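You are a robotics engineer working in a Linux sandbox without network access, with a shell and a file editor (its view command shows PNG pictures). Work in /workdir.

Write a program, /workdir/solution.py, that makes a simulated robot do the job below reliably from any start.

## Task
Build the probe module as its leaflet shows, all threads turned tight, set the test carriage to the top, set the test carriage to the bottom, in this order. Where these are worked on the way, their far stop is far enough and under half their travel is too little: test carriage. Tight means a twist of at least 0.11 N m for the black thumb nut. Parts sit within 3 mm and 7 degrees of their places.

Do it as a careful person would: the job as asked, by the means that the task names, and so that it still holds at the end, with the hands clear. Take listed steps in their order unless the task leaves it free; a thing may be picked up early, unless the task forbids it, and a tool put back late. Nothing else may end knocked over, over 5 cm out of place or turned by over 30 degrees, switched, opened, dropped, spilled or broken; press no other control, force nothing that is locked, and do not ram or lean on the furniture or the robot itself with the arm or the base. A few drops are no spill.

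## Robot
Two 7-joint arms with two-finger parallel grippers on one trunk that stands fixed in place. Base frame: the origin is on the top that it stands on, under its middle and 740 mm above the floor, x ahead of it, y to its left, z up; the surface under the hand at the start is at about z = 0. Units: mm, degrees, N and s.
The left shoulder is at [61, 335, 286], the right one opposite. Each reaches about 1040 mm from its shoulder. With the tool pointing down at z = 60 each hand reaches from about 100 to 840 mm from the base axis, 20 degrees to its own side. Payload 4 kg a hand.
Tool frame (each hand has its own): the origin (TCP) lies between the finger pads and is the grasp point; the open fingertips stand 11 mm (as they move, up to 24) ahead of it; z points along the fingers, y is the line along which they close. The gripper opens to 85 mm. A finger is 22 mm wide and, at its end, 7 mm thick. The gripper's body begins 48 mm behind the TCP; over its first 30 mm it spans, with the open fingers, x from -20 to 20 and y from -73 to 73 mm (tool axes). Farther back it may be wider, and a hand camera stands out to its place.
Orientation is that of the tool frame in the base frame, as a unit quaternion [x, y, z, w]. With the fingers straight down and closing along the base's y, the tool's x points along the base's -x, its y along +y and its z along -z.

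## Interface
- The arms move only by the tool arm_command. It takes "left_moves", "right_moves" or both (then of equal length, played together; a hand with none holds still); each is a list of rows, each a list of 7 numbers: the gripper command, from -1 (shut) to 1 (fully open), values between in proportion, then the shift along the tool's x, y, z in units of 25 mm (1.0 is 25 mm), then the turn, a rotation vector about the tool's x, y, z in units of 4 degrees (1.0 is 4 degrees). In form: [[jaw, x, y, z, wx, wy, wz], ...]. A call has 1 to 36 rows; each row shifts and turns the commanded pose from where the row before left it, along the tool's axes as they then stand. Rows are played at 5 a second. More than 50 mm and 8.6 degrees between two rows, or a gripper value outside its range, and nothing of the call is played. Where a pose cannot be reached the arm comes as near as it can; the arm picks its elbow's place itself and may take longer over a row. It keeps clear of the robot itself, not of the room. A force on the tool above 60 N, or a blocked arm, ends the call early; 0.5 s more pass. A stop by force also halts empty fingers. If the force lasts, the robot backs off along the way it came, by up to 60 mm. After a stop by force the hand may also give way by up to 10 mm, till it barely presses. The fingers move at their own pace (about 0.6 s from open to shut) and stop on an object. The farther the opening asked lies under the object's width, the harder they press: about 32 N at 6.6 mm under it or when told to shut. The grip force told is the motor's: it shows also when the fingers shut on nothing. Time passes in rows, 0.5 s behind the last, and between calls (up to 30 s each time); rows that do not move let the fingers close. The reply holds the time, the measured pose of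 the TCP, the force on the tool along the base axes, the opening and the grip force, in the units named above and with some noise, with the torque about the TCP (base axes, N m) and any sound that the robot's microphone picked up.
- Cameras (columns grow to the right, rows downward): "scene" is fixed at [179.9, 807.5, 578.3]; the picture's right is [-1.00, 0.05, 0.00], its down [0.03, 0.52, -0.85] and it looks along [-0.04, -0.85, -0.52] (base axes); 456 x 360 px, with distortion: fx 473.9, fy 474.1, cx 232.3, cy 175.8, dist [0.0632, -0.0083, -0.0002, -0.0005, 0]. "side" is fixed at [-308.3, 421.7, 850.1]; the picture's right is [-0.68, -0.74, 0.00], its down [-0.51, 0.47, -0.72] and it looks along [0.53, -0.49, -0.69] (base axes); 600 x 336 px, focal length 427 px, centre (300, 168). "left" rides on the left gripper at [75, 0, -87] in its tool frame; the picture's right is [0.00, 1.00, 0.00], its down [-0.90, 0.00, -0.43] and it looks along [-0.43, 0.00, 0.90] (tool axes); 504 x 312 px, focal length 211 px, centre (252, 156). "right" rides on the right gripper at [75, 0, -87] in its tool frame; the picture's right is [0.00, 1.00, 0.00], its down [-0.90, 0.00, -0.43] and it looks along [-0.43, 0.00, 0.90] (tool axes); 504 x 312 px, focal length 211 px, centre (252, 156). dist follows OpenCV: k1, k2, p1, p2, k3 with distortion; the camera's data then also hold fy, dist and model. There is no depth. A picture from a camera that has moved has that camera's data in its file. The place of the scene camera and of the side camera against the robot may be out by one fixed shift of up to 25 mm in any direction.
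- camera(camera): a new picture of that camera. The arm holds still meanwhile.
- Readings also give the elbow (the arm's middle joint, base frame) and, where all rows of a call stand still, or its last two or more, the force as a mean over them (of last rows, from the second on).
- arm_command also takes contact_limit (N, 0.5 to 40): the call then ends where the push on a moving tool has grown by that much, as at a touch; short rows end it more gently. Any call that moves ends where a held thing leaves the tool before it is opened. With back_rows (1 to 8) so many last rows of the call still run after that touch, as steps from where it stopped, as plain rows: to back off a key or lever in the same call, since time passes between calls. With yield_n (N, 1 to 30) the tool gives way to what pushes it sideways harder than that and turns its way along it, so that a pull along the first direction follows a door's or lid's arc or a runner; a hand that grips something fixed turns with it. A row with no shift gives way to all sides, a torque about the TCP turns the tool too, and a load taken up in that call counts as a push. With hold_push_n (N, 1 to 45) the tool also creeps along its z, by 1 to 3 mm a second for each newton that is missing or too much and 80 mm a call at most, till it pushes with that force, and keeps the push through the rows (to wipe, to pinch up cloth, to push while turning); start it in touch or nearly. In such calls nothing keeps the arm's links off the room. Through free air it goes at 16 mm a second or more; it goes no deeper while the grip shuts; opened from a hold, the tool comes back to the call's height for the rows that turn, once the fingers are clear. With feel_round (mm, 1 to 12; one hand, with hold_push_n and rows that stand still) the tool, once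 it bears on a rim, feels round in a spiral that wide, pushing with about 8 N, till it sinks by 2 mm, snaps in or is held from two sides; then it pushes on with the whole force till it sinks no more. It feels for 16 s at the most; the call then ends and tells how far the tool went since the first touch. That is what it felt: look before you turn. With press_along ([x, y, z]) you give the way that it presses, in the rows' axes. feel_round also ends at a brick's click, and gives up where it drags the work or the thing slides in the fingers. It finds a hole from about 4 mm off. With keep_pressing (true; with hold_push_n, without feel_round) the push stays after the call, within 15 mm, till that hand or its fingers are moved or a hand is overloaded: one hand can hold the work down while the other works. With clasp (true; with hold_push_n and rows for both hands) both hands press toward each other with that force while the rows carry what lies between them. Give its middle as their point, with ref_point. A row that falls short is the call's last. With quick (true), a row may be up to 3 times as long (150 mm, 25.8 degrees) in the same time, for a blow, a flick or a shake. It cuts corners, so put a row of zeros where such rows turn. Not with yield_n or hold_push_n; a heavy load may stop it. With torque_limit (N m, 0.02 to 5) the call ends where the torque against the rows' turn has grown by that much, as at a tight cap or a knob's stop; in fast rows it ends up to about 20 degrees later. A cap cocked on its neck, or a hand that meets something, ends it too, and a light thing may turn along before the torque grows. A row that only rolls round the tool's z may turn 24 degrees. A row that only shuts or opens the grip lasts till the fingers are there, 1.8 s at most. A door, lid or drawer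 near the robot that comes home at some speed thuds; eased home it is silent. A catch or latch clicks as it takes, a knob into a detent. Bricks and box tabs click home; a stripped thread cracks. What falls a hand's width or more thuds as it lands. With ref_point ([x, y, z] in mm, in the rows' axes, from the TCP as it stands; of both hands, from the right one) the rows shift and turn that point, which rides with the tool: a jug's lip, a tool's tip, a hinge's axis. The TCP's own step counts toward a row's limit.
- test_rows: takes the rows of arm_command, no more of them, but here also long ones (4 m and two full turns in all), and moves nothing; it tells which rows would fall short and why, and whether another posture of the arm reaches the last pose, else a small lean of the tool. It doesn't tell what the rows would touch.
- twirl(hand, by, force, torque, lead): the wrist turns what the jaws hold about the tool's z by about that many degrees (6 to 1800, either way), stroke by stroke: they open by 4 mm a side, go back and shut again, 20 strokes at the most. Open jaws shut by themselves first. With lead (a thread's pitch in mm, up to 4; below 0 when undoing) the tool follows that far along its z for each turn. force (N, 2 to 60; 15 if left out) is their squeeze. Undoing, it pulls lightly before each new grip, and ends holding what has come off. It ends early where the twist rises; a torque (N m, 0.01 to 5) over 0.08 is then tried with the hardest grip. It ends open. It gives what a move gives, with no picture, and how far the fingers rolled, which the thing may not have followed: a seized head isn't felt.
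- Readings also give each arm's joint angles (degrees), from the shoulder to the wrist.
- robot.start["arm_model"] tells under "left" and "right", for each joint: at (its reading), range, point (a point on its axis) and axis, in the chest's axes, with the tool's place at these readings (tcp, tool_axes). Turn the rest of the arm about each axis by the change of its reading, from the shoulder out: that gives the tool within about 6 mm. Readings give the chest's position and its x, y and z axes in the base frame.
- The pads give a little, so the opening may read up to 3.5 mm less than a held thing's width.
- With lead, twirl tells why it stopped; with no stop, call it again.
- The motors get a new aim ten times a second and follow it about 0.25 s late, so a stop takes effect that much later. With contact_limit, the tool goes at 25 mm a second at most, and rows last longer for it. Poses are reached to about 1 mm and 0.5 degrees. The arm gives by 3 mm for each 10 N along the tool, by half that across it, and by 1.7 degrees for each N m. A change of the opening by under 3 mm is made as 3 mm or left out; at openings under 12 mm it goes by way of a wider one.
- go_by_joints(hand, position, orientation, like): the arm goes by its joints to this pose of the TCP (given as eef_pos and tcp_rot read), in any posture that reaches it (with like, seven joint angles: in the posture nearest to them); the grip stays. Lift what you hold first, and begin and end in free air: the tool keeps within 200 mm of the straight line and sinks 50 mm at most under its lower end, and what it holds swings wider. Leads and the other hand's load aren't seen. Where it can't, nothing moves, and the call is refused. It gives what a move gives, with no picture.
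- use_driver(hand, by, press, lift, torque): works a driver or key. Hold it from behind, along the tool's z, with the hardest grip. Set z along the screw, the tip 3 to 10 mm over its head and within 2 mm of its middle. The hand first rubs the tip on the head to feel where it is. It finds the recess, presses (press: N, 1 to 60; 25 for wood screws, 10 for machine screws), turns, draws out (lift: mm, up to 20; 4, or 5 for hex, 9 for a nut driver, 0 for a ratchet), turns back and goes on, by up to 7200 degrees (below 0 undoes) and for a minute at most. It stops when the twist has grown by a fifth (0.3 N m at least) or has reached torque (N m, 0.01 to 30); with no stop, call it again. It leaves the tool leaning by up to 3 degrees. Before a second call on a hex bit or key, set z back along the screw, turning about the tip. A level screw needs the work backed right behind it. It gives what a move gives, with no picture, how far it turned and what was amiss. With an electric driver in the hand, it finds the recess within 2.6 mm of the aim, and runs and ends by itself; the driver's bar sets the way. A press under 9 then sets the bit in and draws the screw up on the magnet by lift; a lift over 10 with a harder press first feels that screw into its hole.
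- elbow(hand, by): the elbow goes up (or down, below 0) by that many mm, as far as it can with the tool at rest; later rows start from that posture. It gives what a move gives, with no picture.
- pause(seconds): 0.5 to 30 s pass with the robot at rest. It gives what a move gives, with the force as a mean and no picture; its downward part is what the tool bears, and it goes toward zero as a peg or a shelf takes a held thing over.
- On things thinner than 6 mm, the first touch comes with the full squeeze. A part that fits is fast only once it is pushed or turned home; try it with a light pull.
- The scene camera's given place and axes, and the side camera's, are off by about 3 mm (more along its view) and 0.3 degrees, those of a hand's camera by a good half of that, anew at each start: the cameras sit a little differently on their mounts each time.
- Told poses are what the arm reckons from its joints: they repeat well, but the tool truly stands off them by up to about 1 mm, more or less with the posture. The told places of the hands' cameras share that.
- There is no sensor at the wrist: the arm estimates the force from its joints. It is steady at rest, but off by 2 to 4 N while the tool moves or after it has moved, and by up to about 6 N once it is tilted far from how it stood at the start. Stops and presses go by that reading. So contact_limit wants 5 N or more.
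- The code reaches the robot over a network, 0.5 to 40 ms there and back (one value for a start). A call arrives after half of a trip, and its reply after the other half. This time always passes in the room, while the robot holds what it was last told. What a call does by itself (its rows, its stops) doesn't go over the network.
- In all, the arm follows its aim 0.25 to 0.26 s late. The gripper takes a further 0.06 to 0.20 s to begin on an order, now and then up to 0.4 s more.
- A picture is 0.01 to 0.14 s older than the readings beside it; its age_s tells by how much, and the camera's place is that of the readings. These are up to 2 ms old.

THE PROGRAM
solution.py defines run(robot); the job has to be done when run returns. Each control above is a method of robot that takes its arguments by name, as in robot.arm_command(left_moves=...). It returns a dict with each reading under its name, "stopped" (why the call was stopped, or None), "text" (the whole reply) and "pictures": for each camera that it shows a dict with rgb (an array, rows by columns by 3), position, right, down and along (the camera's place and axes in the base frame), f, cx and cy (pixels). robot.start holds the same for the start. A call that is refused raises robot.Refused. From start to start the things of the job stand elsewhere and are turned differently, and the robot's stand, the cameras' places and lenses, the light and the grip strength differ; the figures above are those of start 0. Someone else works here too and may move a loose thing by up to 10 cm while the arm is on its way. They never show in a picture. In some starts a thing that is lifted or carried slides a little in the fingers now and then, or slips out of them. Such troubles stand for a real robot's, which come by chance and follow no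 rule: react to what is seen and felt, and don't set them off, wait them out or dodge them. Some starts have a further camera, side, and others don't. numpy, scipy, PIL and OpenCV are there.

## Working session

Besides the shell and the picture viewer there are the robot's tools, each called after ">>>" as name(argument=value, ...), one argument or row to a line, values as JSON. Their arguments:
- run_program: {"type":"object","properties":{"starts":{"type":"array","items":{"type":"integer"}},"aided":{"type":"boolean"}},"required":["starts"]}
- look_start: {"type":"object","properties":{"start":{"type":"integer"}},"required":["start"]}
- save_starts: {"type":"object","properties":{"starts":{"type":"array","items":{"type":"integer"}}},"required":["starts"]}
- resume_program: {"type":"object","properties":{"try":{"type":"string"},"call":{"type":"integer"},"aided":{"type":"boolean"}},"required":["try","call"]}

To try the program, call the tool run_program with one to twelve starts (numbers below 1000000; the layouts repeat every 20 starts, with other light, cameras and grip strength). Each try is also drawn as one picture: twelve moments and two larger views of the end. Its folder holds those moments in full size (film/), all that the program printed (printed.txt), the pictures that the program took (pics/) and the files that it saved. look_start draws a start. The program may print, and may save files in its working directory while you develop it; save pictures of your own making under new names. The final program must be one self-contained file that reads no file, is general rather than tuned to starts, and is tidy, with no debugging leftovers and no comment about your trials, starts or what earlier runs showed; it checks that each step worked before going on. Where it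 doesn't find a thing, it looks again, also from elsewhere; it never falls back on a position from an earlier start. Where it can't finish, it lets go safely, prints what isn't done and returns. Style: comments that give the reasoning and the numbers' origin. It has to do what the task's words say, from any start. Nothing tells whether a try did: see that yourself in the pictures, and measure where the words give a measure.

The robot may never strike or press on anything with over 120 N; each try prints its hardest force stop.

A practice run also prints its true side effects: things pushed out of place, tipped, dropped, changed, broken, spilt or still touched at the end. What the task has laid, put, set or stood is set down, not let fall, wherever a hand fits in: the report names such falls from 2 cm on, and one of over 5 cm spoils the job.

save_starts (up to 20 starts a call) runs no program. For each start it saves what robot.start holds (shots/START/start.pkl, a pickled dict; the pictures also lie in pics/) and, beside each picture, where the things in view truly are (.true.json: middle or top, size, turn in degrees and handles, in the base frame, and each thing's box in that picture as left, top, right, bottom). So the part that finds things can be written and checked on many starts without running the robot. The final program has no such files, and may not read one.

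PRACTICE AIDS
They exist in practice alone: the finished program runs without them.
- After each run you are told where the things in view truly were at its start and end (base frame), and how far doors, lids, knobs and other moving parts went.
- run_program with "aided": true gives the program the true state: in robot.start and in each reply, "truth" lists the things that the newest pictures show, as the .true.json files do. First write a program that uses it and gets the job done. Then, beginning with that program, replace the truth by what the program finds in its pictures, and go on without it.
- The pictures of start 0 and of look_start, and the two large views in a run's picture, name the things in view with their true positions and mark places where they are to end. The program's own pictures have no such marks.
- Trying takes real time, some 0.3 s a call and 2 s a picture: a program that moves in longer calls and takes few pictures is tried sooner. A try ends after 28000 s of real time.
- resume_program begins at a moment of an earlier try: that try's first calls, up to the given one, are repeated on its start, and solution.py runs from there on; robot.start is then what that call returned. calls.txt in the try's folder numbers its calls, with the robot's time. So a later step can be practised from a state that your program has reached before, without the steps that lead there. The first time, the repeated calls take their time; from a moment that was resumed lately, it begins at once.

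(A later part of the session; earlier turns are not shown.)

>>> run_program(
  starts=[43,53,42,51],
  aided=true,
)

```text
start 43: the program ran to its end; ended at 357 s after 179 calls; force stops 0; side effects: none; picture: runs/032_start43/film.png
truly, at the start (base frame, mm): brass guide bush middle [186.0, -92.0, 10.0], turned -36.0 degrees; red probe plunger middle [485.0, 178.0, 28.0], turned -114.0 degrees; blue coil spring middle [184.0, 121.0, 17.0], turned -141.0 degrees; green sensor board middle [358.0, 55.0, 20.0], turned -120.0 degrees; small square motor middle [389.0, -124.0, 21.0], turned -58.0 degrees; spacer tube middle [385.0, -256.0, 29.0], turned 150.0 degrees; spacer tube middle [449.0, -136.0, 29.0], turned -46.0 degrees; white module cover middle [280.0, -243.0, 30.0], turned 85.0 degrees; yellow encoder wheel middle [319.0, -353.0, 6.0], turned -88.0 degrees; black thumb nut middle [461.0, -188.0, 7.0], turned 107.0 degrees; black thumb nut middle [281.0, -38.0, 7.0], turned -116.0 degrees; test carriage middle [415.0, 3.0, 63.0], slid to 0.0 (shut 0.0, open 150.0); wooden parts holder middle [320.0, 77.0, 12.0], turned -120.0 degrees; probe module leaflet middle [626.0, -267.0, 133.0], turned -90.0 degrees; yellow fuse module middle [335.0, 305.0, 14.0], turned -90.0 degrees; purple motor driver middle [405.0, 305.0, 13.0], turned -90.0 degrees
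truly, at the end (base frame, mm): brass guide bush middle [185.0, -93.0, 10.0], turned -36.0 degrees; red probe plunger middle [485.0, 178.0, 28.0], turned -114.0 degrees; blue coil spring middle [183.0, 122.0, 17.0], turned -141.0 degrees; green sensor board middle [358.0, 55.0, 20.0], turned -120.0 degrees; small square motor middle [388.0, -125.0, 21.0], turned -58.0 degrees; spacer tube middle [385.0, -256.0, 29.0], turned 150.0 degrees; spacer tube middle [449.0, -135.0, 29.0], turned -26.0 degrees; white module cover middle [281.0, -244.0, 30.0], turned 85.0 degrees; yellow encoder wheel middle [319.0, -353.0, 6.0], turned -88.0 degrees; black thumb nut middle [461.0, -189.0, 7.0], turned 107.0 degrees; black thumb nut middle [281.0, -38.0, 7.0], turned -116.0 degrees; test carriage middle [415.0, 3.0, 63.0], slid to 0.0 (shut 0.0, open 150.0); probe module leaflet middle [626.0, -267.0, 133.0], turned -90.0 degrees; wooden parts holder middle [320.0, 77.0, 12.0], turned -120.0 degrees
truly, parts that move: test carriage slides from 0 (shut) to 150 (open) mm: 0 at the start, 0 to 0 on the way, 0 at the end

start 53: the program ran to its end; ended at 341 s after 177 calls; force stops 0; side effects: none; picture: runs/032_start53/film.png
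truly, at the start (base frame, mm): brass guide bush middle [230.0, 157.0, 10.0], turned 105.0 degrees; red probe plunger middle [181.0, -29.0, 28.0], turned 95.0 degrees; blue coil spring middle [346.0, -20.0, 17.0], turned -176.0 degrees; green sensor board middle [241.0, 72.0, 20.0], turned -71.0 degrees; small square motor middle [276.0, -74.0, 21.0], turned -151.0 degrees; spacer tube middle [111.0, -254.0, 29.0], turned 27.0 degrees; spacer tube middle [303.0, -147.0, 29.0], turned 6.0 degrees; white module cover middle [329.0, -250.0, 30.0], turned 19.0 degrees; yellow encoder wheel middle [295.0, 53.0, 6.0], turned -125.0 degrees; black thumb nut middle [352.0, -96.0, 7.0], turned 146.0 degrees; black thumb nut middle [228.0, -67.0, 7.0], turned -67.0 degrees; test carriage middle [365.0, 3.0, 63.0], slid to 0.0 (shut 0.0, open 150.0); probe module leaflet middle [554.0, -236.0, 133.0], turned -100.0 degrees; purple motor driver middle [355.0, 305.0, 13.0], turned -90.0 degrees; purple motor driver middle [355.0, 370.0, 13.0], turned -90.0 degrees; wooden parts holder middle [199.0, 58.0, 12.0], turned -71.0 degrees
truly, at the end (base frame, mm): brass guide bush middle [226.0, 143.0, 10.0], turned 133.0 degrees; red probe plunger middle [184.0, -30.0, 28.0], turned 95.0 degrees; blue coil spring middle [346.0, -20.0, 17.0], turned -176.0 degrees; green sensor board middle [241.0, 72.0, 20.0], turned -71.0 degrees; small square motor middle [225.0, -132.0, 21.0], turned -156.0 degrees; spacer tube middle [111.0, -254.0, 29.0], turned 27.0 degrees; spacer tube middle [304.0, -146.0, 29.0], turned 6.0 degrees; white module cover middle [330.0, -249.0, 30.0], turned 19.0 degrees; yellow encoder wheel middle [295.0, 53.0, 6.0], turned -125.0 degrees; black thumb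 nut middle [352.0, -97.0, 7.0], turned 146.0 degrees; black thumb nut middle [229.0, -67.0, 7.0], turned -50.0 degrees; test carriage middle [365.0, 3.0, 63.0], slid to 0.0 (shut 0.0, open 150.0); wooden parts holder middle [199.0, 58.0, 12.0], turned -71.0 degrees; white safety link middle [215.0, 305.0, 14.0], turned -90.0 degrees; yellow fuse module middle [285.0, 305.0, 14.0], turned -90.0 degrees; probe module leaflet middle [554.0, -236.0, 133.0], turned -100.0 degrees
truly, parts that move: test carriage slides from 0 (shut) to 150 (open) mm: 0 at the start, 0 to 0 on the way, 0 at the end

start 42: the program ran to its end; ended at 361 s after 191 calls; force stops 0; side effects: none; picture: runs/032_start42/film.png
truly, at the start (base frame, mm): brass guide bush middle [384.0, 149.0, 10.0], turned -132.0 degrees; red probe plunger middle [281.0, -59.0, 28.0], turned 57.0 degrees; blue coil spring middle [196.0, 52.0, 17.0], turned -17.0 degrees; green sensor board middle [226.0, 201.0, 20.0], turned -108.0 degrees; small square motor middle [215.0, -34.0, 21.0], turned -106.0 degrees; spacer tube middle [41.0, -217.0, 29.0], turned 134.0 degrees; spacer tube middle [286.0, -107.0, 29.0], turned 178.0 degrees; white module cover middle [224.0, -238.0, 30.0], turned -32.0 degrees; yellow encoder wheel middle [131.0, -4.0, 6.0], turned -171.0 degrees; black thumb nut middle [326.0, -111.0, 7.0], turned -139.0 degrees; black thumb nut middle [203.0, -119.0, 7.0], turned 2.0 degrees; test carriage middle [315.0, 3.0, 63.0], slid to 0.0 (shut 0.0, open 150.0); probe module leaflet middle [509.0, -263.0, 133.0], turned -96.0 degrees; purple motor driver middle [305.0, 305.0, 13.0], turned -90.0 degrees; wooden parts holder middle [185.0, 214.0, 12.0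], turned -108.0 degrees; yellow fuse module middle [235.0, 305.0, 14.0], turned -90.0 degrees
truly, at the end (base frame, mm): brass guide bush middle [385.0, 150.0, 10.0], turned -132.0 degrees; red probe plunger middle [281.0, -58.0, 28.0], turned 49.0 degrees; blue coil spring middle [196.0, 52.0, 17.0], turned -17.0 degrees; green sensor board middle [226.0, 201.0, 20.0], turned -108.0 degrees; small square motor middle [215.0, -34.0, 21.0], turned -106.0 degrees; spacer tube middle [41.0, -217.0, 29.0], turned 134.0 degrees; spacer tube middle [286.0, -106.0, 29.0], turned 178.0 degrees; white module cover middle [223.0, -239.0, 30.0], turned -32.0 degrees; yellow encoder wheel middle [132.0, -3.0, 6.0], turned -171.0 degrees; black thumb nut middle [326.0, -111.0, 7.0], turned -155.0 degrees; black thumb nut middle [203.0, -120.0, 7.0], turned 2.0 degrees; test carriage middle [315.0, 3.0, 63.0], slid to 0.0 (shut 0.0, open 150.0); probe module leaflet middle [509.0, -263.0, 133.0], turned -96.0 degrees; wooden parts holder middle [185.0, 214.0, 12.0], turned -108.0 degrees; purple motor driver middle [305.0, 305.0, 13.0], turned -90.0 degrees; yellow fuse module middle [235.0, 305.0, 14.0], turned -90.0 degrees
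truly, parts that move: test carriage slides from 0 (shut) to 150 (open) mm: 0 at the start, 0 to 0 on the way, 0 at the end

start 51: the program ran to its end; ended at 375 s after 195 calls; force stops 0; side effects: none; picture: runs/032_start51/film.png
truly, at the start (base frame, mm): brass guide bush middle [283.0, -69.0, 10.0], turned -114.0 degrees; red probe plunger middle [101.0, 9.0, 28.0], turned 6.0 degrees; blue coil spring middle [153.0, 47.0, 17.0], turned -73.0 degrees; green sensor board middle [327.0, 262.0, 20.0], turned -94.0 degrees; small square motor middle [310.0, -259.0, 21.0], turned -84.0 degrees; spacer tube middle [253.0, 209.0, 29.0], turned 160.0 degrees; spacer tube middle [295.0, -115.0, 29.0], turned 141.0 degrees; white module cover middle [409.0, 198.0, 30.0], turned -151.0 degrees; yellow encoder wheel middle [125.0, 216.0, 6.0], turned -152.0 degrees; black thumb nut middle [175.0, -37.0, 7.0], turned -154.0 degrees; black thumb nut middle [358.0, -47.0, 7.0], turned -15.0 degrees; test carriage middle [365.0, 53.0, 63.0], slid to 0.0 (shut 0.0, open 150.0); probe module leaflet middle [544.0, -188.0, 133.0], turned -101.0 degrees; wooden parts holder middle [283.0, 266.0, 12.0], turned -94.0 degrees; purple motor driver middle [355.0, 355.0, 13.0], turned -90.0 degrees; yellow fuse module middle [285.0, 355.0, 14.0], turned -90.0 degrees
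truly, at the end (base frame, mm): brass guide bush middle [260.0, -36.0, 10.0], turned -172.0 degrees; red probe plunger middle [101.0, 9.0, 28.0], turned 6.0 degrees; blue coil spring middle [153.0, 48.0, 17.0], turned -73.0 degrees; green sensor board middle [327.0, 262.0, 20.0], turned -94.0 degrees; small square motor middle [311.0, -259.0, 21.0], turned -84.0 degrees; spacer tube middle [254.0, 209.0, 29.0], turned 160.0 degrees; spacer tube middle [295.0, -115.0, 29.0], turned 141.0 degrees; white module cover middle [409.0, 198.0, 30.0], turned -151.0 degrees; yellow encoder wheel middle [124.0, 216.0, 6.0], turned -151.0 degrees; black thumb nut middle [176.0, -38.0, 7.0], turned -154.0 degrees; black thumb nut middle [358.0, -47.0, 7.0], turned -15.0 degrees; test carriage middle [365.0, 53.0, 63.0], slid to 0.0 (shut 0.0, open 150.0); wooden parts holder middle [283.0, 266.0, 12.0], turned -94.0 degrees; yellow fuse module middle [285.0, 355.0, 14.0], turned -90.0 degrees; white safety link middle [215.0, 355.0, 14.0], turned -90.0 degrees; purple motor driver middle [355.0, 355.0, 13.0], turned -90.0 degrees
truly, parts that move: test carriage slides from 0 (shut) to 150 (open) mm: 0 at the start, 0 to 0 on the way, 0 at the end
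```

```bash
cd /workdir; for s in 43 53 42 51; do echo == $s; grep -v "TOUCH\|back off" runs/032_start$s/log.txt | sed 's/^\[ *\([0-9]*\)\.[0-9] *[0-9]* #[0-9]*\]/\1/; s/  */ /g; s/; the commanded.*//; s/ t=[0-9.]*//' | awk '/shut/{printf "\n"} {printf "%s |",$0}' | cut -c1-330; echo; done
```

```text
== 43

25 motor shut 28.1 [ 0. 0. 16.] |33 motor carried w=28.1 f=40.6 [ 0.5 0.3 16.4] 0 |37 > arm_command stopped in row 9 (left hand): the force on the tool changed by as much as was asked |39 down [-0.4 -0.5 0.5] 28.1 |
50 nut shut 19.9 [ 0. 0. 20.4] |58 nut carried w=19.9 f=40.9 [ 1. 0.1 20.5] 1 |62 > arm_command stopped in row 9 (left hand): the force on the tool changed by as much as was asked |64 down [-0.3 -0.4 0.2] 19.9 |
76 bush shut 21.1 [ 0. 0. 26.3] |84 bush carried w=21.1 f=40.9 [-0.4 0. 26.1] 0 |88 > arm_command stopped in row 9 (left hand): the force on the tool changed by as much as was asked |90 down [-0.3 -0.4 -0.1] 21.1 |105 > arm_command the right upper arm leant on something, up to 51 N | hardest press of base, trunk or arm so far: 4
115 tube shut 14.4 [ 0. 0. 29.5] |115 > arm_command hardest press of base, trunk or arm so far: 46 N | stops so far: 1 |117 > arm_command hardest press of base, trunk or arm so far: 46 N | stops so far: 1 |118 > arm_command hardest press of base, trunk or arm so far: 46 N | stops so far: 1 |123 tube carried w=14.4 f=41.1 [-0.2 -
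139 tube shut 14.9 [ 0. 0. 29.5] |139 > arm_command hardest press of base, trunk or arm so far: 46 N | stops so far: 1 |141 > arm_command hardest press of base, trunk or arm so far: 46 N | stops so far: 1 |142 > arm_command hardest press of base, trunk or arm so far: 46 N | stops so far: 1 |148 tube carried w=14.9 f=40.8 [-0.4 0
166 spring shut 12.0 [ 0. 0. 17.5] |166 > arm_command hardest press of base, trunk or arm so far: 46 N | stops so far: 1 |168 > arm_command hardest press of base, trunk or arm so far: 46 N | stops so far: 1 |170 > arm_command hardest press of base, trunk or arm so far: 46 N | stops so far: 1 |175 spring carried w=12.0 f=40.3 [-0
198 cover shut 55.9 [ 0. 0. 27.6] |198 > arm_command hardest press of base, trunk or arm so far: 46 N | stops so far: 1 |200 > arm_command hardest press of base, trunk or arm so far: 46 N | stops so far: 1 |201 > arm_command hardest press of base, trunk or arm so far: 46 N | stops so far: 1 |207 cover carried w=55.9 f=40.6 [-1. 
226 plunger shut 17.5 [ 0.2 -0.1 32.4] |226 > arm_command hardest press of base, trunk or arm so far: 46 N | stops so far: 1 |228 > arm_command hardest press of base, trunk or arm so far: 46 N | stops so far: 1 |229 > arm_command hardest press of base, trunk or arm so far: 46 N | stops so far: 1 |235 plunger carried w=17.5 f=40.
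253 motor shut 28.1 [ 0. 0. 16.] |253 > arm_command hardest press of base, trunk or arm so far: 46 N | stops so far: 1 |255 > arm_command hardest press of base, trunk or arm so far: 46 N | stops so far: 1 |256 > arm_command hardest press of base, trunk or arm so far: 46 N | stops so far: 1 |262 motor carried w=28.1 f=40.7 [ 0.7 
278 nut shut 19.9 [ 0. 0. 20.4] |278 > arm_command hardest press of base, trunk or arm so far: 46 N | stops so far: 1 |279 > arm_command hardest press of base, trunk or arm so far: 46 N | stops so far: 1 |281 > arm_command hardest press of base, trunk or arm so far: 46 N | stops so far: 1 |286 nut carried w=19.9 f=40.4 [ 1.2 -0.
303 bush shut 21.1 [ 0. 0. 26.3] |303 > arm_command hardest press of base, trunk or arm so far: 46 N | stops so far: 1 |305 > arm_command hardest press of base, trunk or arm so far: 46 N | stops so far: 1 |306 > arm_command hardest press of base, trunk or arm so far: 46 N | stops so far: 1 |312 bush carried w=21.1 f=41.0 [ 1.4 0
340 tube shut 14.9 [ 0. 0. 29.5] |340 > arm_command hardest press of base, trunk or arm so far: 50 N | stops so far: 2 |342 > arm_command hardest press of base, trunk or arm so far: 50 N | stops so far: 2 |343 > arm_command hardest press of base, trunk or arm so far: 50 N | stops so far: 2 |348 tube carried w=14.9 f=41.2 [-0.4 -

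== 53

18 motor shut 0.0 [ 0. 0. 16.] |
30 nut shut 19.1 [ 0. 0. 20.4] |38 nut carried w=19.1 f=29.6 [ 0.4 0.2 20.3] 0 |42 > arm_command stopped in row 9 (left hand): the force on the tool changed by as much as was asked |44 down [0.3 0.1 0.3] 19.1 |
53 nut shut 20.0 [ 0. 0. 20.4] |62 nut carried w=19.6 f=29.1 [-1.2 -0.3 19.4] 0 |65 > arm_command stopped in row 9 (left hand): the force on the tool changed by as much as was asked |68 down [ 0.3 0.1 -0.7] 19.6 |
87 bush shut 22.0 [ 0. 0. 26.3] |96 bush carried w=22.0 f=30.0 [-0.1 0.9 26.9] 0 |99 > arm_command stopped in row 9 (right hand): the force on the tool changed by as much as was asked |101 down [0.3 0.5 0.3] 22.0 |
112 tube shut 14.7 [ 0. 0. 29.5] |120 tube carried w=14.7 f=29.6 [ 0.4 0.1 29.3] 0 |124 > arm_command stopped in row 9 (right hand): the force on the tool changed by as much as was asked |126 down [ 1.1 0.6 -0.3] 14.7 |
138 cover shut 56.1 [ 0. 0. 27.6] |146 cover carried w=56.1 f=29.6 [-0.1 0.3 27.7] 0 |150 > arm_command stopped in row 9 (right hand): the force on the tool changed by as much as was asked |152 down [0.4 0.4 0.1] 56.1 |
165 plunger shut 18.0 [-0. 0.2 32.4] |173 plunger carried w=18.0 f=29.5 [-0.8 0. 32.4] 2 |177 > arm_command stopped in row 8 (right hand): the force on the tool changed by as much as was asked |179 down [0.5 0. 0.5] 18.0 |
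200 motor shut 0.0 [ 0. 0. 16.] |
211 nut shut 19.1 [ 0. 0. 20.4] |219 nut carried w=19.1 f=30.0 [-0.1 -0.2 20.3] 0 |223 > arm_command stopped in row 9 (right hand): the force on the tool changed by as much as was asked |225 down [ 0. -0.1 0.1] 19.1 |
235 nut shut 19.6 [ 0. 0. 20.4] |243 nut carried w=19.6 f=30.1 [ 0.7 -0.7 19.4] 1 |247 > arm_command stopped in row 9 (right hand): the force on the tool changed by as much as was asked |249 down [ 0.8 0.4 -0.6] 19.6 |
260 bush shut 22.0 [ 0. 0. 26.3] |260 > arm_command stopped in row 7 (right hand): the held thing left the tool |261 DROPPED at [-0.4 -0.2 40.5] 261.9 stopped in row 7 (right hand): the held thing left the tool |263 bush after w=0.0 f=24.2 [ -0.1 14.6 156.7] 68 |263 lies [([226.0, 143.0, 10.0], 68, 133.0, None)] |
273 tube shut 14.7 [ 0. 0. 29.5] |281 tube carried w=14.7 f=29.6 [-0.2 -0.3 29.4] 0 |285 > arm_command stopped in row 9 (right hand): the force on the tool changed by as much as was asked |287 down [ 0.4 0.3 -0.5] 14.7 |
298 cover shut 56.1 [ 0. 0. 27.6] |306 cover carried w=56.1 f=29.8 [-0.2 -0.7 27.6] 0 |310 > arm_command stopped in row 8 (right hand): the force on the tool changed by as much as was asked |312 down [-0.2 0.6 0.4] 56.1 |
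324 plunger shut 18.0 [-0.1 -0.2 32.4] |333 plunger carried w=18.0 f=30.1 [ 2.2 -0. 32.4] 1 |336 > arm_command stopped in row 9 (right hand): the force on the tool changed by as much as was asked |338 down [0.4 0.4 0.5] 18.0 |

== 42

14 nut shut 20.0 [ 0. 0. 20.4] |22 nut carried w=19.2 f=21.9 [-0.7 0.7 19.5] 0 |26 > arm_command stopped in row 9 (left hand): the force on the tool changed by as much as was asked |28 down [-0.5 -0.3 -0.7] 19.2 |
38 nut shut 20.0 [ 0. 0. 20.4] |46 nut carried w=20.0 f=21.7 [-0.7 1.1 20.7] 2 |50 > arm_command stopped in row 9 (left hand): the force on the tool changed by as much as was asked |52 down [0.1 0.2 0.1] 20.0 |
63 bush shut 21.2 [ 0. 0. 26.3] |72 bush carried w=21.2 f=21.8 [-0.9 0.1 26.2] 1 |75 > arm_command stopped in row 9 (left hand): the force on the tool changed by as much as was asked |77 down [ 0.1 -0.3 -0.1] 21.2 |
89 wheel shut 20.4 [ 0.1 -0. 21. ] |97 wheel carried w=20.4 f=21.5 [-0.6 1.1 20.6] 0 |101 > arm_command stopped in row 9 (left hand): the force on the tool changed by as much as was asked |103 down [ 0. -0.4 0. ] 20.4 |
114 tube shut 14.4 [ 0. 0. 29.5] |122 tube carried w=14.4 f=21.7 [ 0.4 0.4 29.7] 0 |126 > arm_command stopped in row 9 (left hand): the force on the tool changed by as much as was asked |128 down [-0.1 0.6 0.1] 14.4 |
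138 cover shut 56.0 [ 0. 0. 27.6] |147 cover carried w=56.0 f=21.8 [ 0.6 0.4 27.5] 0 |150 > arm_command stopped in row 9 (left hand): the force on the tool changed by as much as was asked |153 down [ 0.1 -1.4 0. ] 56.0 |
164 plunger shut 18.0 [-0.2 0. 32.4] |173 plunger carried w=18.0 f=22.0 [ 0.3 0.1 32.8] 1 |176 > arm_command stopped in row 9 (left hand): the force on the tool changed by as much as was asked |178 down [0.9 0.1 0.2] 18.0 |
190 nut shut 19.2 [ 0. 0. 20.4] |199 nut carried w=19.2 f=21.9 [ 0.9 -0.3 20.4] 0 |202 > arm_command stopped in row 9 (left hand): the force on the tool changed by as much as was asked |205 down [0. 0.5 0.1] 19.2 |
214 nut shut 19.6 [ 0. 0. 20.4] |222 nut carried w=19.6 f=22.5 [ 0.7 -0.1 20.2] 2 |226 > arm_command stopped in row 9 (left hand): the force on the tool changed by as much as was asked |228 down [-0.2 -1.1 -0.2] 19.2 |
241 bush shut 21.2 [ 0. 0. 26.3] |249 bush carried w=21.2 f=21.9 [ 1.6 -1. 26.4] 0 |252 > arm_command stopped in row 9 (left hand): the force on the tool changed by as much as was asked |255 down [ 0. -0.1 -0.2] 21.2 |
266 wheel shut 20.4 [-0.1 0.1 21. ] |274 wheel carried w=20.4 f=22.1 [ 0.5 -0.8 20.9] 0 |278 > arm_command stopped in row 9 (left hand): the force on the tool changed by as much as was asked |280 down [-0.1 0.5 -0.1] 20.4 |
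290 tube shut 14.4 [ 0. 0. 29.5] |299 tube carried w=14.4 f=21.5 [-0.7 0. 29.5] 0 |302 > arm_command stopped in row 9 (left hand): the force on the tool changed by as much as was asked |305 down [ 0.1 -0.2 -0.2] 14.4 |
317 cover shut 56.0 [ 0. 0. 27.6] |326 cover carried w=56.0 f=22.1 [ 1.2 -0.1 27.9] 0 |329 > arm_command stopped in row 9 (left hand): the force on the tool changed by as much as was asked |332 down [-0.3 -0.6 0.3] 56.0 |
343 plunger shut 18.0 [-0.2 0. 32.4] |352 plunger carried w=17.6 f=21.4 [-0.4 0.6 32.7] 1 |355 > arm_command stopped in row 9 (left hand): the force on the tool changed by as much as was asked |358 down [ 0.2 0.6 -0. ] 17.6 |

== 51

14 motor shut 27.9 [ 0. 0. 16.] |23 motor carried w=27.9 f=41.1 [-0.1 -0.6 16.2] 0 |26 > arm_command stopped in row 9 (left hand): the force on the tool changed by as much as was asked |29 down [ 0.7 -0.2 0.4] 27.9 |
40 nut shut 19.2 [ 0. 0. 20.4] |48 nut carried w=19.2 f=40.3 [-0.6 -0.2 20.6] 0 |52 > arm_command stopped in row 9 (left hand): the force on the tool changed by as much as was asked |54 down [ 0.3 -0.3 0.1] 19.2 |
64 nut shut 19.9 [ 0. 0. 20.4] |73 nut carried w=19.9 f=40.6 [-0.1 -0.4 20.6] 1 |76 > arm_command stopped in row 9 (left hand): the force on the tool changed by as much as was asked |79 down [-0.3 0.2 -0.1] 19.9 |
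89 bush shut 22.0 [ 0. 0. 26.3] |92 > arm_command heard: thud | stopped in row 8 (left hand): the held thing left the tool |94 DROPPED at [ -0.2 -0.1 186.6] 94.2 heard: thud | stopped in row 8 (left hand): the held thing left the tool |95 bush after w=0.0 f=32.9 [-20.3 34.3 156.7] 180 |95 lies [([260.0, -36.0, 10.0], 180, -172.0
115 wheel shut 20.7 [ 0.1 0.1 21. ] |124 wheel carried w=20.7 f=41.2 [ 0.9 0.6 20.6] 0 |127 > arm_command stopped in row 9 (right hand): the force on the tool changed by as much as was asked |130 down [-0.4 0.5 0.2] 20.7 |
139 tube shut 14.8 [ 0. 0. 29.5] |147 tube carried w=14.8 f=40.6 [-0.3 0.4 29.3] 0 |151 > arm_command stopped in row 9 (right hand): the force on the tool changed by as much as was asked |153 down [ 0.7 0. -0.1] 14.8 |
164 tube shut 14.8 [ 0. 0. 29.5] |173 tube carried w=14.8 f=40.6 [-0.3 0.1 29.2] 0 |176 > arm_command stopped in row 9 (right hand): the force on the tool changed by as much as was asked |179 down [-0.2 0.1 -0.3] 14.8 |
189 spring shut 12.3 [ 0. 0. 17.5] |197 spring carried w=12.3 f=41.2 [-1.1 0.1 17.5] 0 |201 > arm_command stopped in row 9 (right hand): the force on the tool changed by as much as was asked |203 down [-0.4 0.4 0. ] 12.3 |
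216 cover shut 56.0 [ 0. 0. 27.6] |225 cover carried w=56.0 f=40.7 [-0.3 -0.2 28.3] 0 |228 > arm_command stopped in row 9 (right hand): the force on the tool changed by as much as was asked |231 down [ 0.5 0.9 -0.2] 56.0 |
249 motor shut 27.9 [ 0. 0. 16.] |257 motor carried w=27.9 f=40.5 [-1.3 -0.1 16.1] 0 |261 > arm_command stopped in row 9 (left hand): the force on the tool changed by as much as was asked |263 down [0.1 0.5 0.3] 27.9 |
274 nut shut 19.2 [ 0. 0. 20.4] |283 nut carried w=19.2 f=40.6 [-1.7 -0.2 20.3] 0 |286 > arm_command stopped in row 9 (left hand): the force on the tool changed by as much as was asked |289 down [ 0.3 -0.2 0.1] 19.2 |
299 nut shut 19.9 [ 0. 0. 20.4] |308 nut carried w=19.9 f=40.8 [ 0.9 -0.2 20.5] 0 |311 > arm_command stopped in row 9 (left hand): the force on the tool changed by as much as was asked |314 down [ 0. -0.2 0. ] 19.9 |
333 wheel shut 20.7 [ 0.1 0.1 21. ] |342 wheel carried w=20.7 f=41.2 [ 0.3 0.6 20.9] 0 |346 > arm_command stopped in row 9 (right hand): the force on the tool changed by as much as was asked |348 down [-0.6 -0.2 -0.3] 20.7 |
357 tube shut 14.8 [ 0. 0. 29.5] |366 tube carried w=14.8 f=40.7 [-0.9 0.5 29.8] 0 |369 > arm_command stopped in row 9 (right hand): the force on the tool changed by as much as was asked |372 down [0.4 0. 0.5] 14.8 |
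```

```bash
cd /workdir && grep -n "leant\|trouble" runs/032_start43/log.txt | cut -c1-420; sed -n 36,46p runs/032_start43/calls.txt; ls runs/032_start43; cat dev/chain.py; cat tmp/fake.py
```

```text
13:[ 105.9    1 #50]    > arm_command the right upper arm leant on something, up to 51 N | hardest press of base, trunk or arm so far: 46 N | stops so far: 1 | stopped in row 4 (right hand): the arm was blocked (upper arm on something outside); the commanded pose is now the measured one
14:[ 107.9    1 #50] trouble the right arm was stopped: stopped in row 4 (right hand): the arm was blocked (upper arm on something outside); the commanded pose is now the measured one
146:[ 331.9    3 #166]    > arm_command the right upper arm leant on something, up to 53 N | hardest press of base, trunk or arm so far: 50 N | stops so far: 2 | stopped in row 4 (right hand): the arm was blocked (upper arm on something outside); the commanded pose is now the measured one
147:[ 333.1    3 #166] trouble the right arm was stopped: stopped in row 4 (right hand): the arm was blocked (upper arm on something outside); the commanded pose is now the measured one
148:[ 333.1    3 #167]    > go_by_joints the right upper arm leant on something, up to 13 N | hardest press of base, trunk or arm so far: 50 N | stops so far: 2
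36 76.1 s arm_command
37 77.8 s arm_command
38 78.9 s arm_command
39 84.4 s arm_command
40 84.5 s camera
41 88.0 s arm_command
42 90.3 s arm_command
43 91.6 s arm_command
44 92.9 s arm_command
45 96.3 s go_by_joints
46 99.6 s go_by_joints
calls.txt
film
film.png
log.txt
pics
printed.txt
solution.py

# ----------------------------------------------------------------------------- kinematics

class Chain:
    """Kinematics of one arm, from the model that the robot tells at the start."""

    def __init__(self, model, chest):
        self.at = np.array(model["at"], float)
        self.range = np.array(model["range"], float)
        self.points = np.array(model["point"], float) + chest
        self.axes = unit(model["axis"])
        self.tcp = np.array(model["tcp"], float) + chest
        self.tool = Rotation.from_matrix(np.array(model["tool_axes"], float).T).as_matrix()
        self.shoulder = self.points[1]
        self.upper = np.linalg.norm(self.points[3] - self.points[1])
        self.fore = np.linalg.norm(self.points[5] - self.points[3])
        self.hand = np.linalg.norm(self.tcp - self.points[5])
        self.sense = -np.sign(self.axes[0, 2])

    def forward(self, q):
        q = np.atleast_2d(q)
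        R = np.broadcast_to(np.eye(3), (len(q), 3, 3))
        t = np.zeros((len(q), 3))
        points, axes = [], []
        for j in range(7):
            points.append(R @ self.points[j] + t)
            axes.append(R @ self.axes[j])
            R = R @ turn(self.axes[j], q[:, j] - self.at[j])
            t = points[-1] - R @ self.points[j]
        return R @ self.tcp + t, R @ self.tool, np.stack(points, 1), np.stack(axes, 1)

    def settle(self, q, p, R, rounds=4):
        q = np.array(np.atleast_2d(q), float)
        for i in range(rounds + 1):
            tcp, tool, points, axes = self.forward(q)
            error = np.hstack([p - tcp, 300 * Rotation.from_matrix(R @ tool.transpose(0, 2, 1)).as_rotvec()])
            if i < rounds:
                J = np.concatenate([np.cross(axes, tcp[:, None] - points), 300 * axes], 2)
                step = J @ np.linalg.solve(J.transpose(0, 2, 1) @ J + 25 * np.eye(6), error[..., None])
                q += np.clip(np.degrees(step[..., 0]), -15, 15)
        return q, np.linalg.norm(error, axis=1)

    def postures(self, p, R, swivel):
        z = R[:, :, 2]
        reach = p - self.hand * z - self.shoulder
        d = np.linalg.norm(reach, axis=1, keepdims=True)
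        n = reach / d
        along = np.clip((d ** 2 + self.upper ** 2 - self.fore ** 2) / (2 * d), -self.upper, self.upper - 1)
        up = unit(UP - n * n[:, 2:])
        s = np.radians(swivel)[:, None]
        elbow = n * along + np.sqrt(self.upper ** 2 - along ** 2) * (np.cos(s) * up + np.sin(s) * np.cross(n, up))
        u, f = unit(elbow), unit(reach - elbow)
        a2, a4, a6 = unit(np.cross(UP, u)), unit(np.cross(u, f)), unit(np.cross(f, z))

        def between(a, b, about):
            return np.degrees(np.arctan2((np.cross(a, b) * about).sum(-1), (a * b).sum(-1)))

        k = self.sense
        q = np.stack([between(np.array([0.0, 1, 0]), a2, -k * UP), between(UP, u, a2), between(a2, a4, k * u),
                      between(u, f, a4), between(a4, a6, k * f), between(f, z, a6),
                      wrap(between(a6, R[:, :, 1], k * z) + 180)], 1)
        back = np.abs(q[:, 2]) > 100
        q[back, :3] = wrap(q[back, :3] * [1, -1, 1] + [180, 0, 180])
        return self.settle(q, p, R)

# kinematic stand-in for the robot: checks planning code without the simulator
import pickle,numpy as np,sys,time,copy
from scipy.spatial.transform import Rotation
sys.path.insert(0,'/workdir'); import solution as S
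VERB=len(sys.argv)>1
class Fake:
    class Refused(Exception): pass
    def __init__(s,n):
        s.start=pickle.load(open(f'/workdir/shots/{n}/start.pkl','rb')); s.r=dict(s.start); s.width=None
        s.ch={a:S.Chain(s.start['arm_model'][a],np.array(s.start['chest position'])) for a in('left','right')}
    def pose(s,a): return S.Pose(s.r[a+'_eef_pos'],Rotation.from_quat(s.r[a+'_tcp_rot']).as_matrix())
    def put(s,a,P,q):
        s.r=dict(s.r); s.r[a+'_eef_pos']=P.p; s.r[a+'_tcp_rot']=Rotation.from_matrix(P.R).as_quat(); s.r[a+'_joint angles']=q
        rg=s.ch[a].range
        if ((q<rg[:,0])|(q>rg[:,1])).any(): print('  !!! joint limit',a,q.round())
    def arm_command(s,left_moves=None,right_moves=None,**k):
        for a,rows in(('left',left_moves),('right',right_moves)):
            if rows is None: continue
            assert 1<=len(rows)<=36
            P=s.pose(a); q=np.array(s.r[a+'_joint angles'],float)
            for r in rows:
                r=np.array(r); assert np.linalg.norm(r[1:4])<=2 and -1<=r[0]<=1 and (np.linalg.norm(r[4:])<=2.15 or (abs(r[6])<=6 and not r[1:6].round(6).any())),r
                P=P@S.Pose(r[1:4]*25,S.turn(r[4:],4.)); q=s.ch[a].settle(q,P.p,P.R)[0][0]
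            s.put(a,P,q); s.r[a+'_gripper_width']=max((r[0]+1)*42.5,(s.width or (lambda a:15))(a) if r[0]==-1 else 0); s.r['time']+=len(rows)*.2+.5
        return s.r
    def go_by_joints(s,hand,position,orientation,like):
        if VERB: print("   joints",hand,np.round(s.r[hand+"_joint angles"]),"->",np.round(like),np.round(position))
        dq=np.abs(np.array(like)-s.r[hand+'_joint angles']).max()
        s.put(hand,S.Pose(position,Rotation.from_quat(orientation).as_matrix()),np.array(like)); s.r['time']+=dq/20+1; return s.r
    def pause(s,seconds): return s.r
    def camera(s,camera):
        p0=s.start['pictures'][camera]; T0=S.Pose(s.start[camera+'_eef_pos'],Rotation.from_quat(s.start[camera+'_tcp_rot']).as_matrix()); C=s.pose(camera)@T0.inverse@S.Arm.told(p0)
        return {'pictures':{camera:dict(p0,position=C.p,right=C.R[:,0],down=C.R[:,1],along=C.R[:,2],rgb=np.full_like(p0['rgb'],128))}}
if __name__=='__main__':
    S.refine=lambda t,*a,**k:(t.pose,1.)
    t=time.time(); S.run(Fake(int(__import__("os").environ.get("N",0)))); print(time.time()-t)
```

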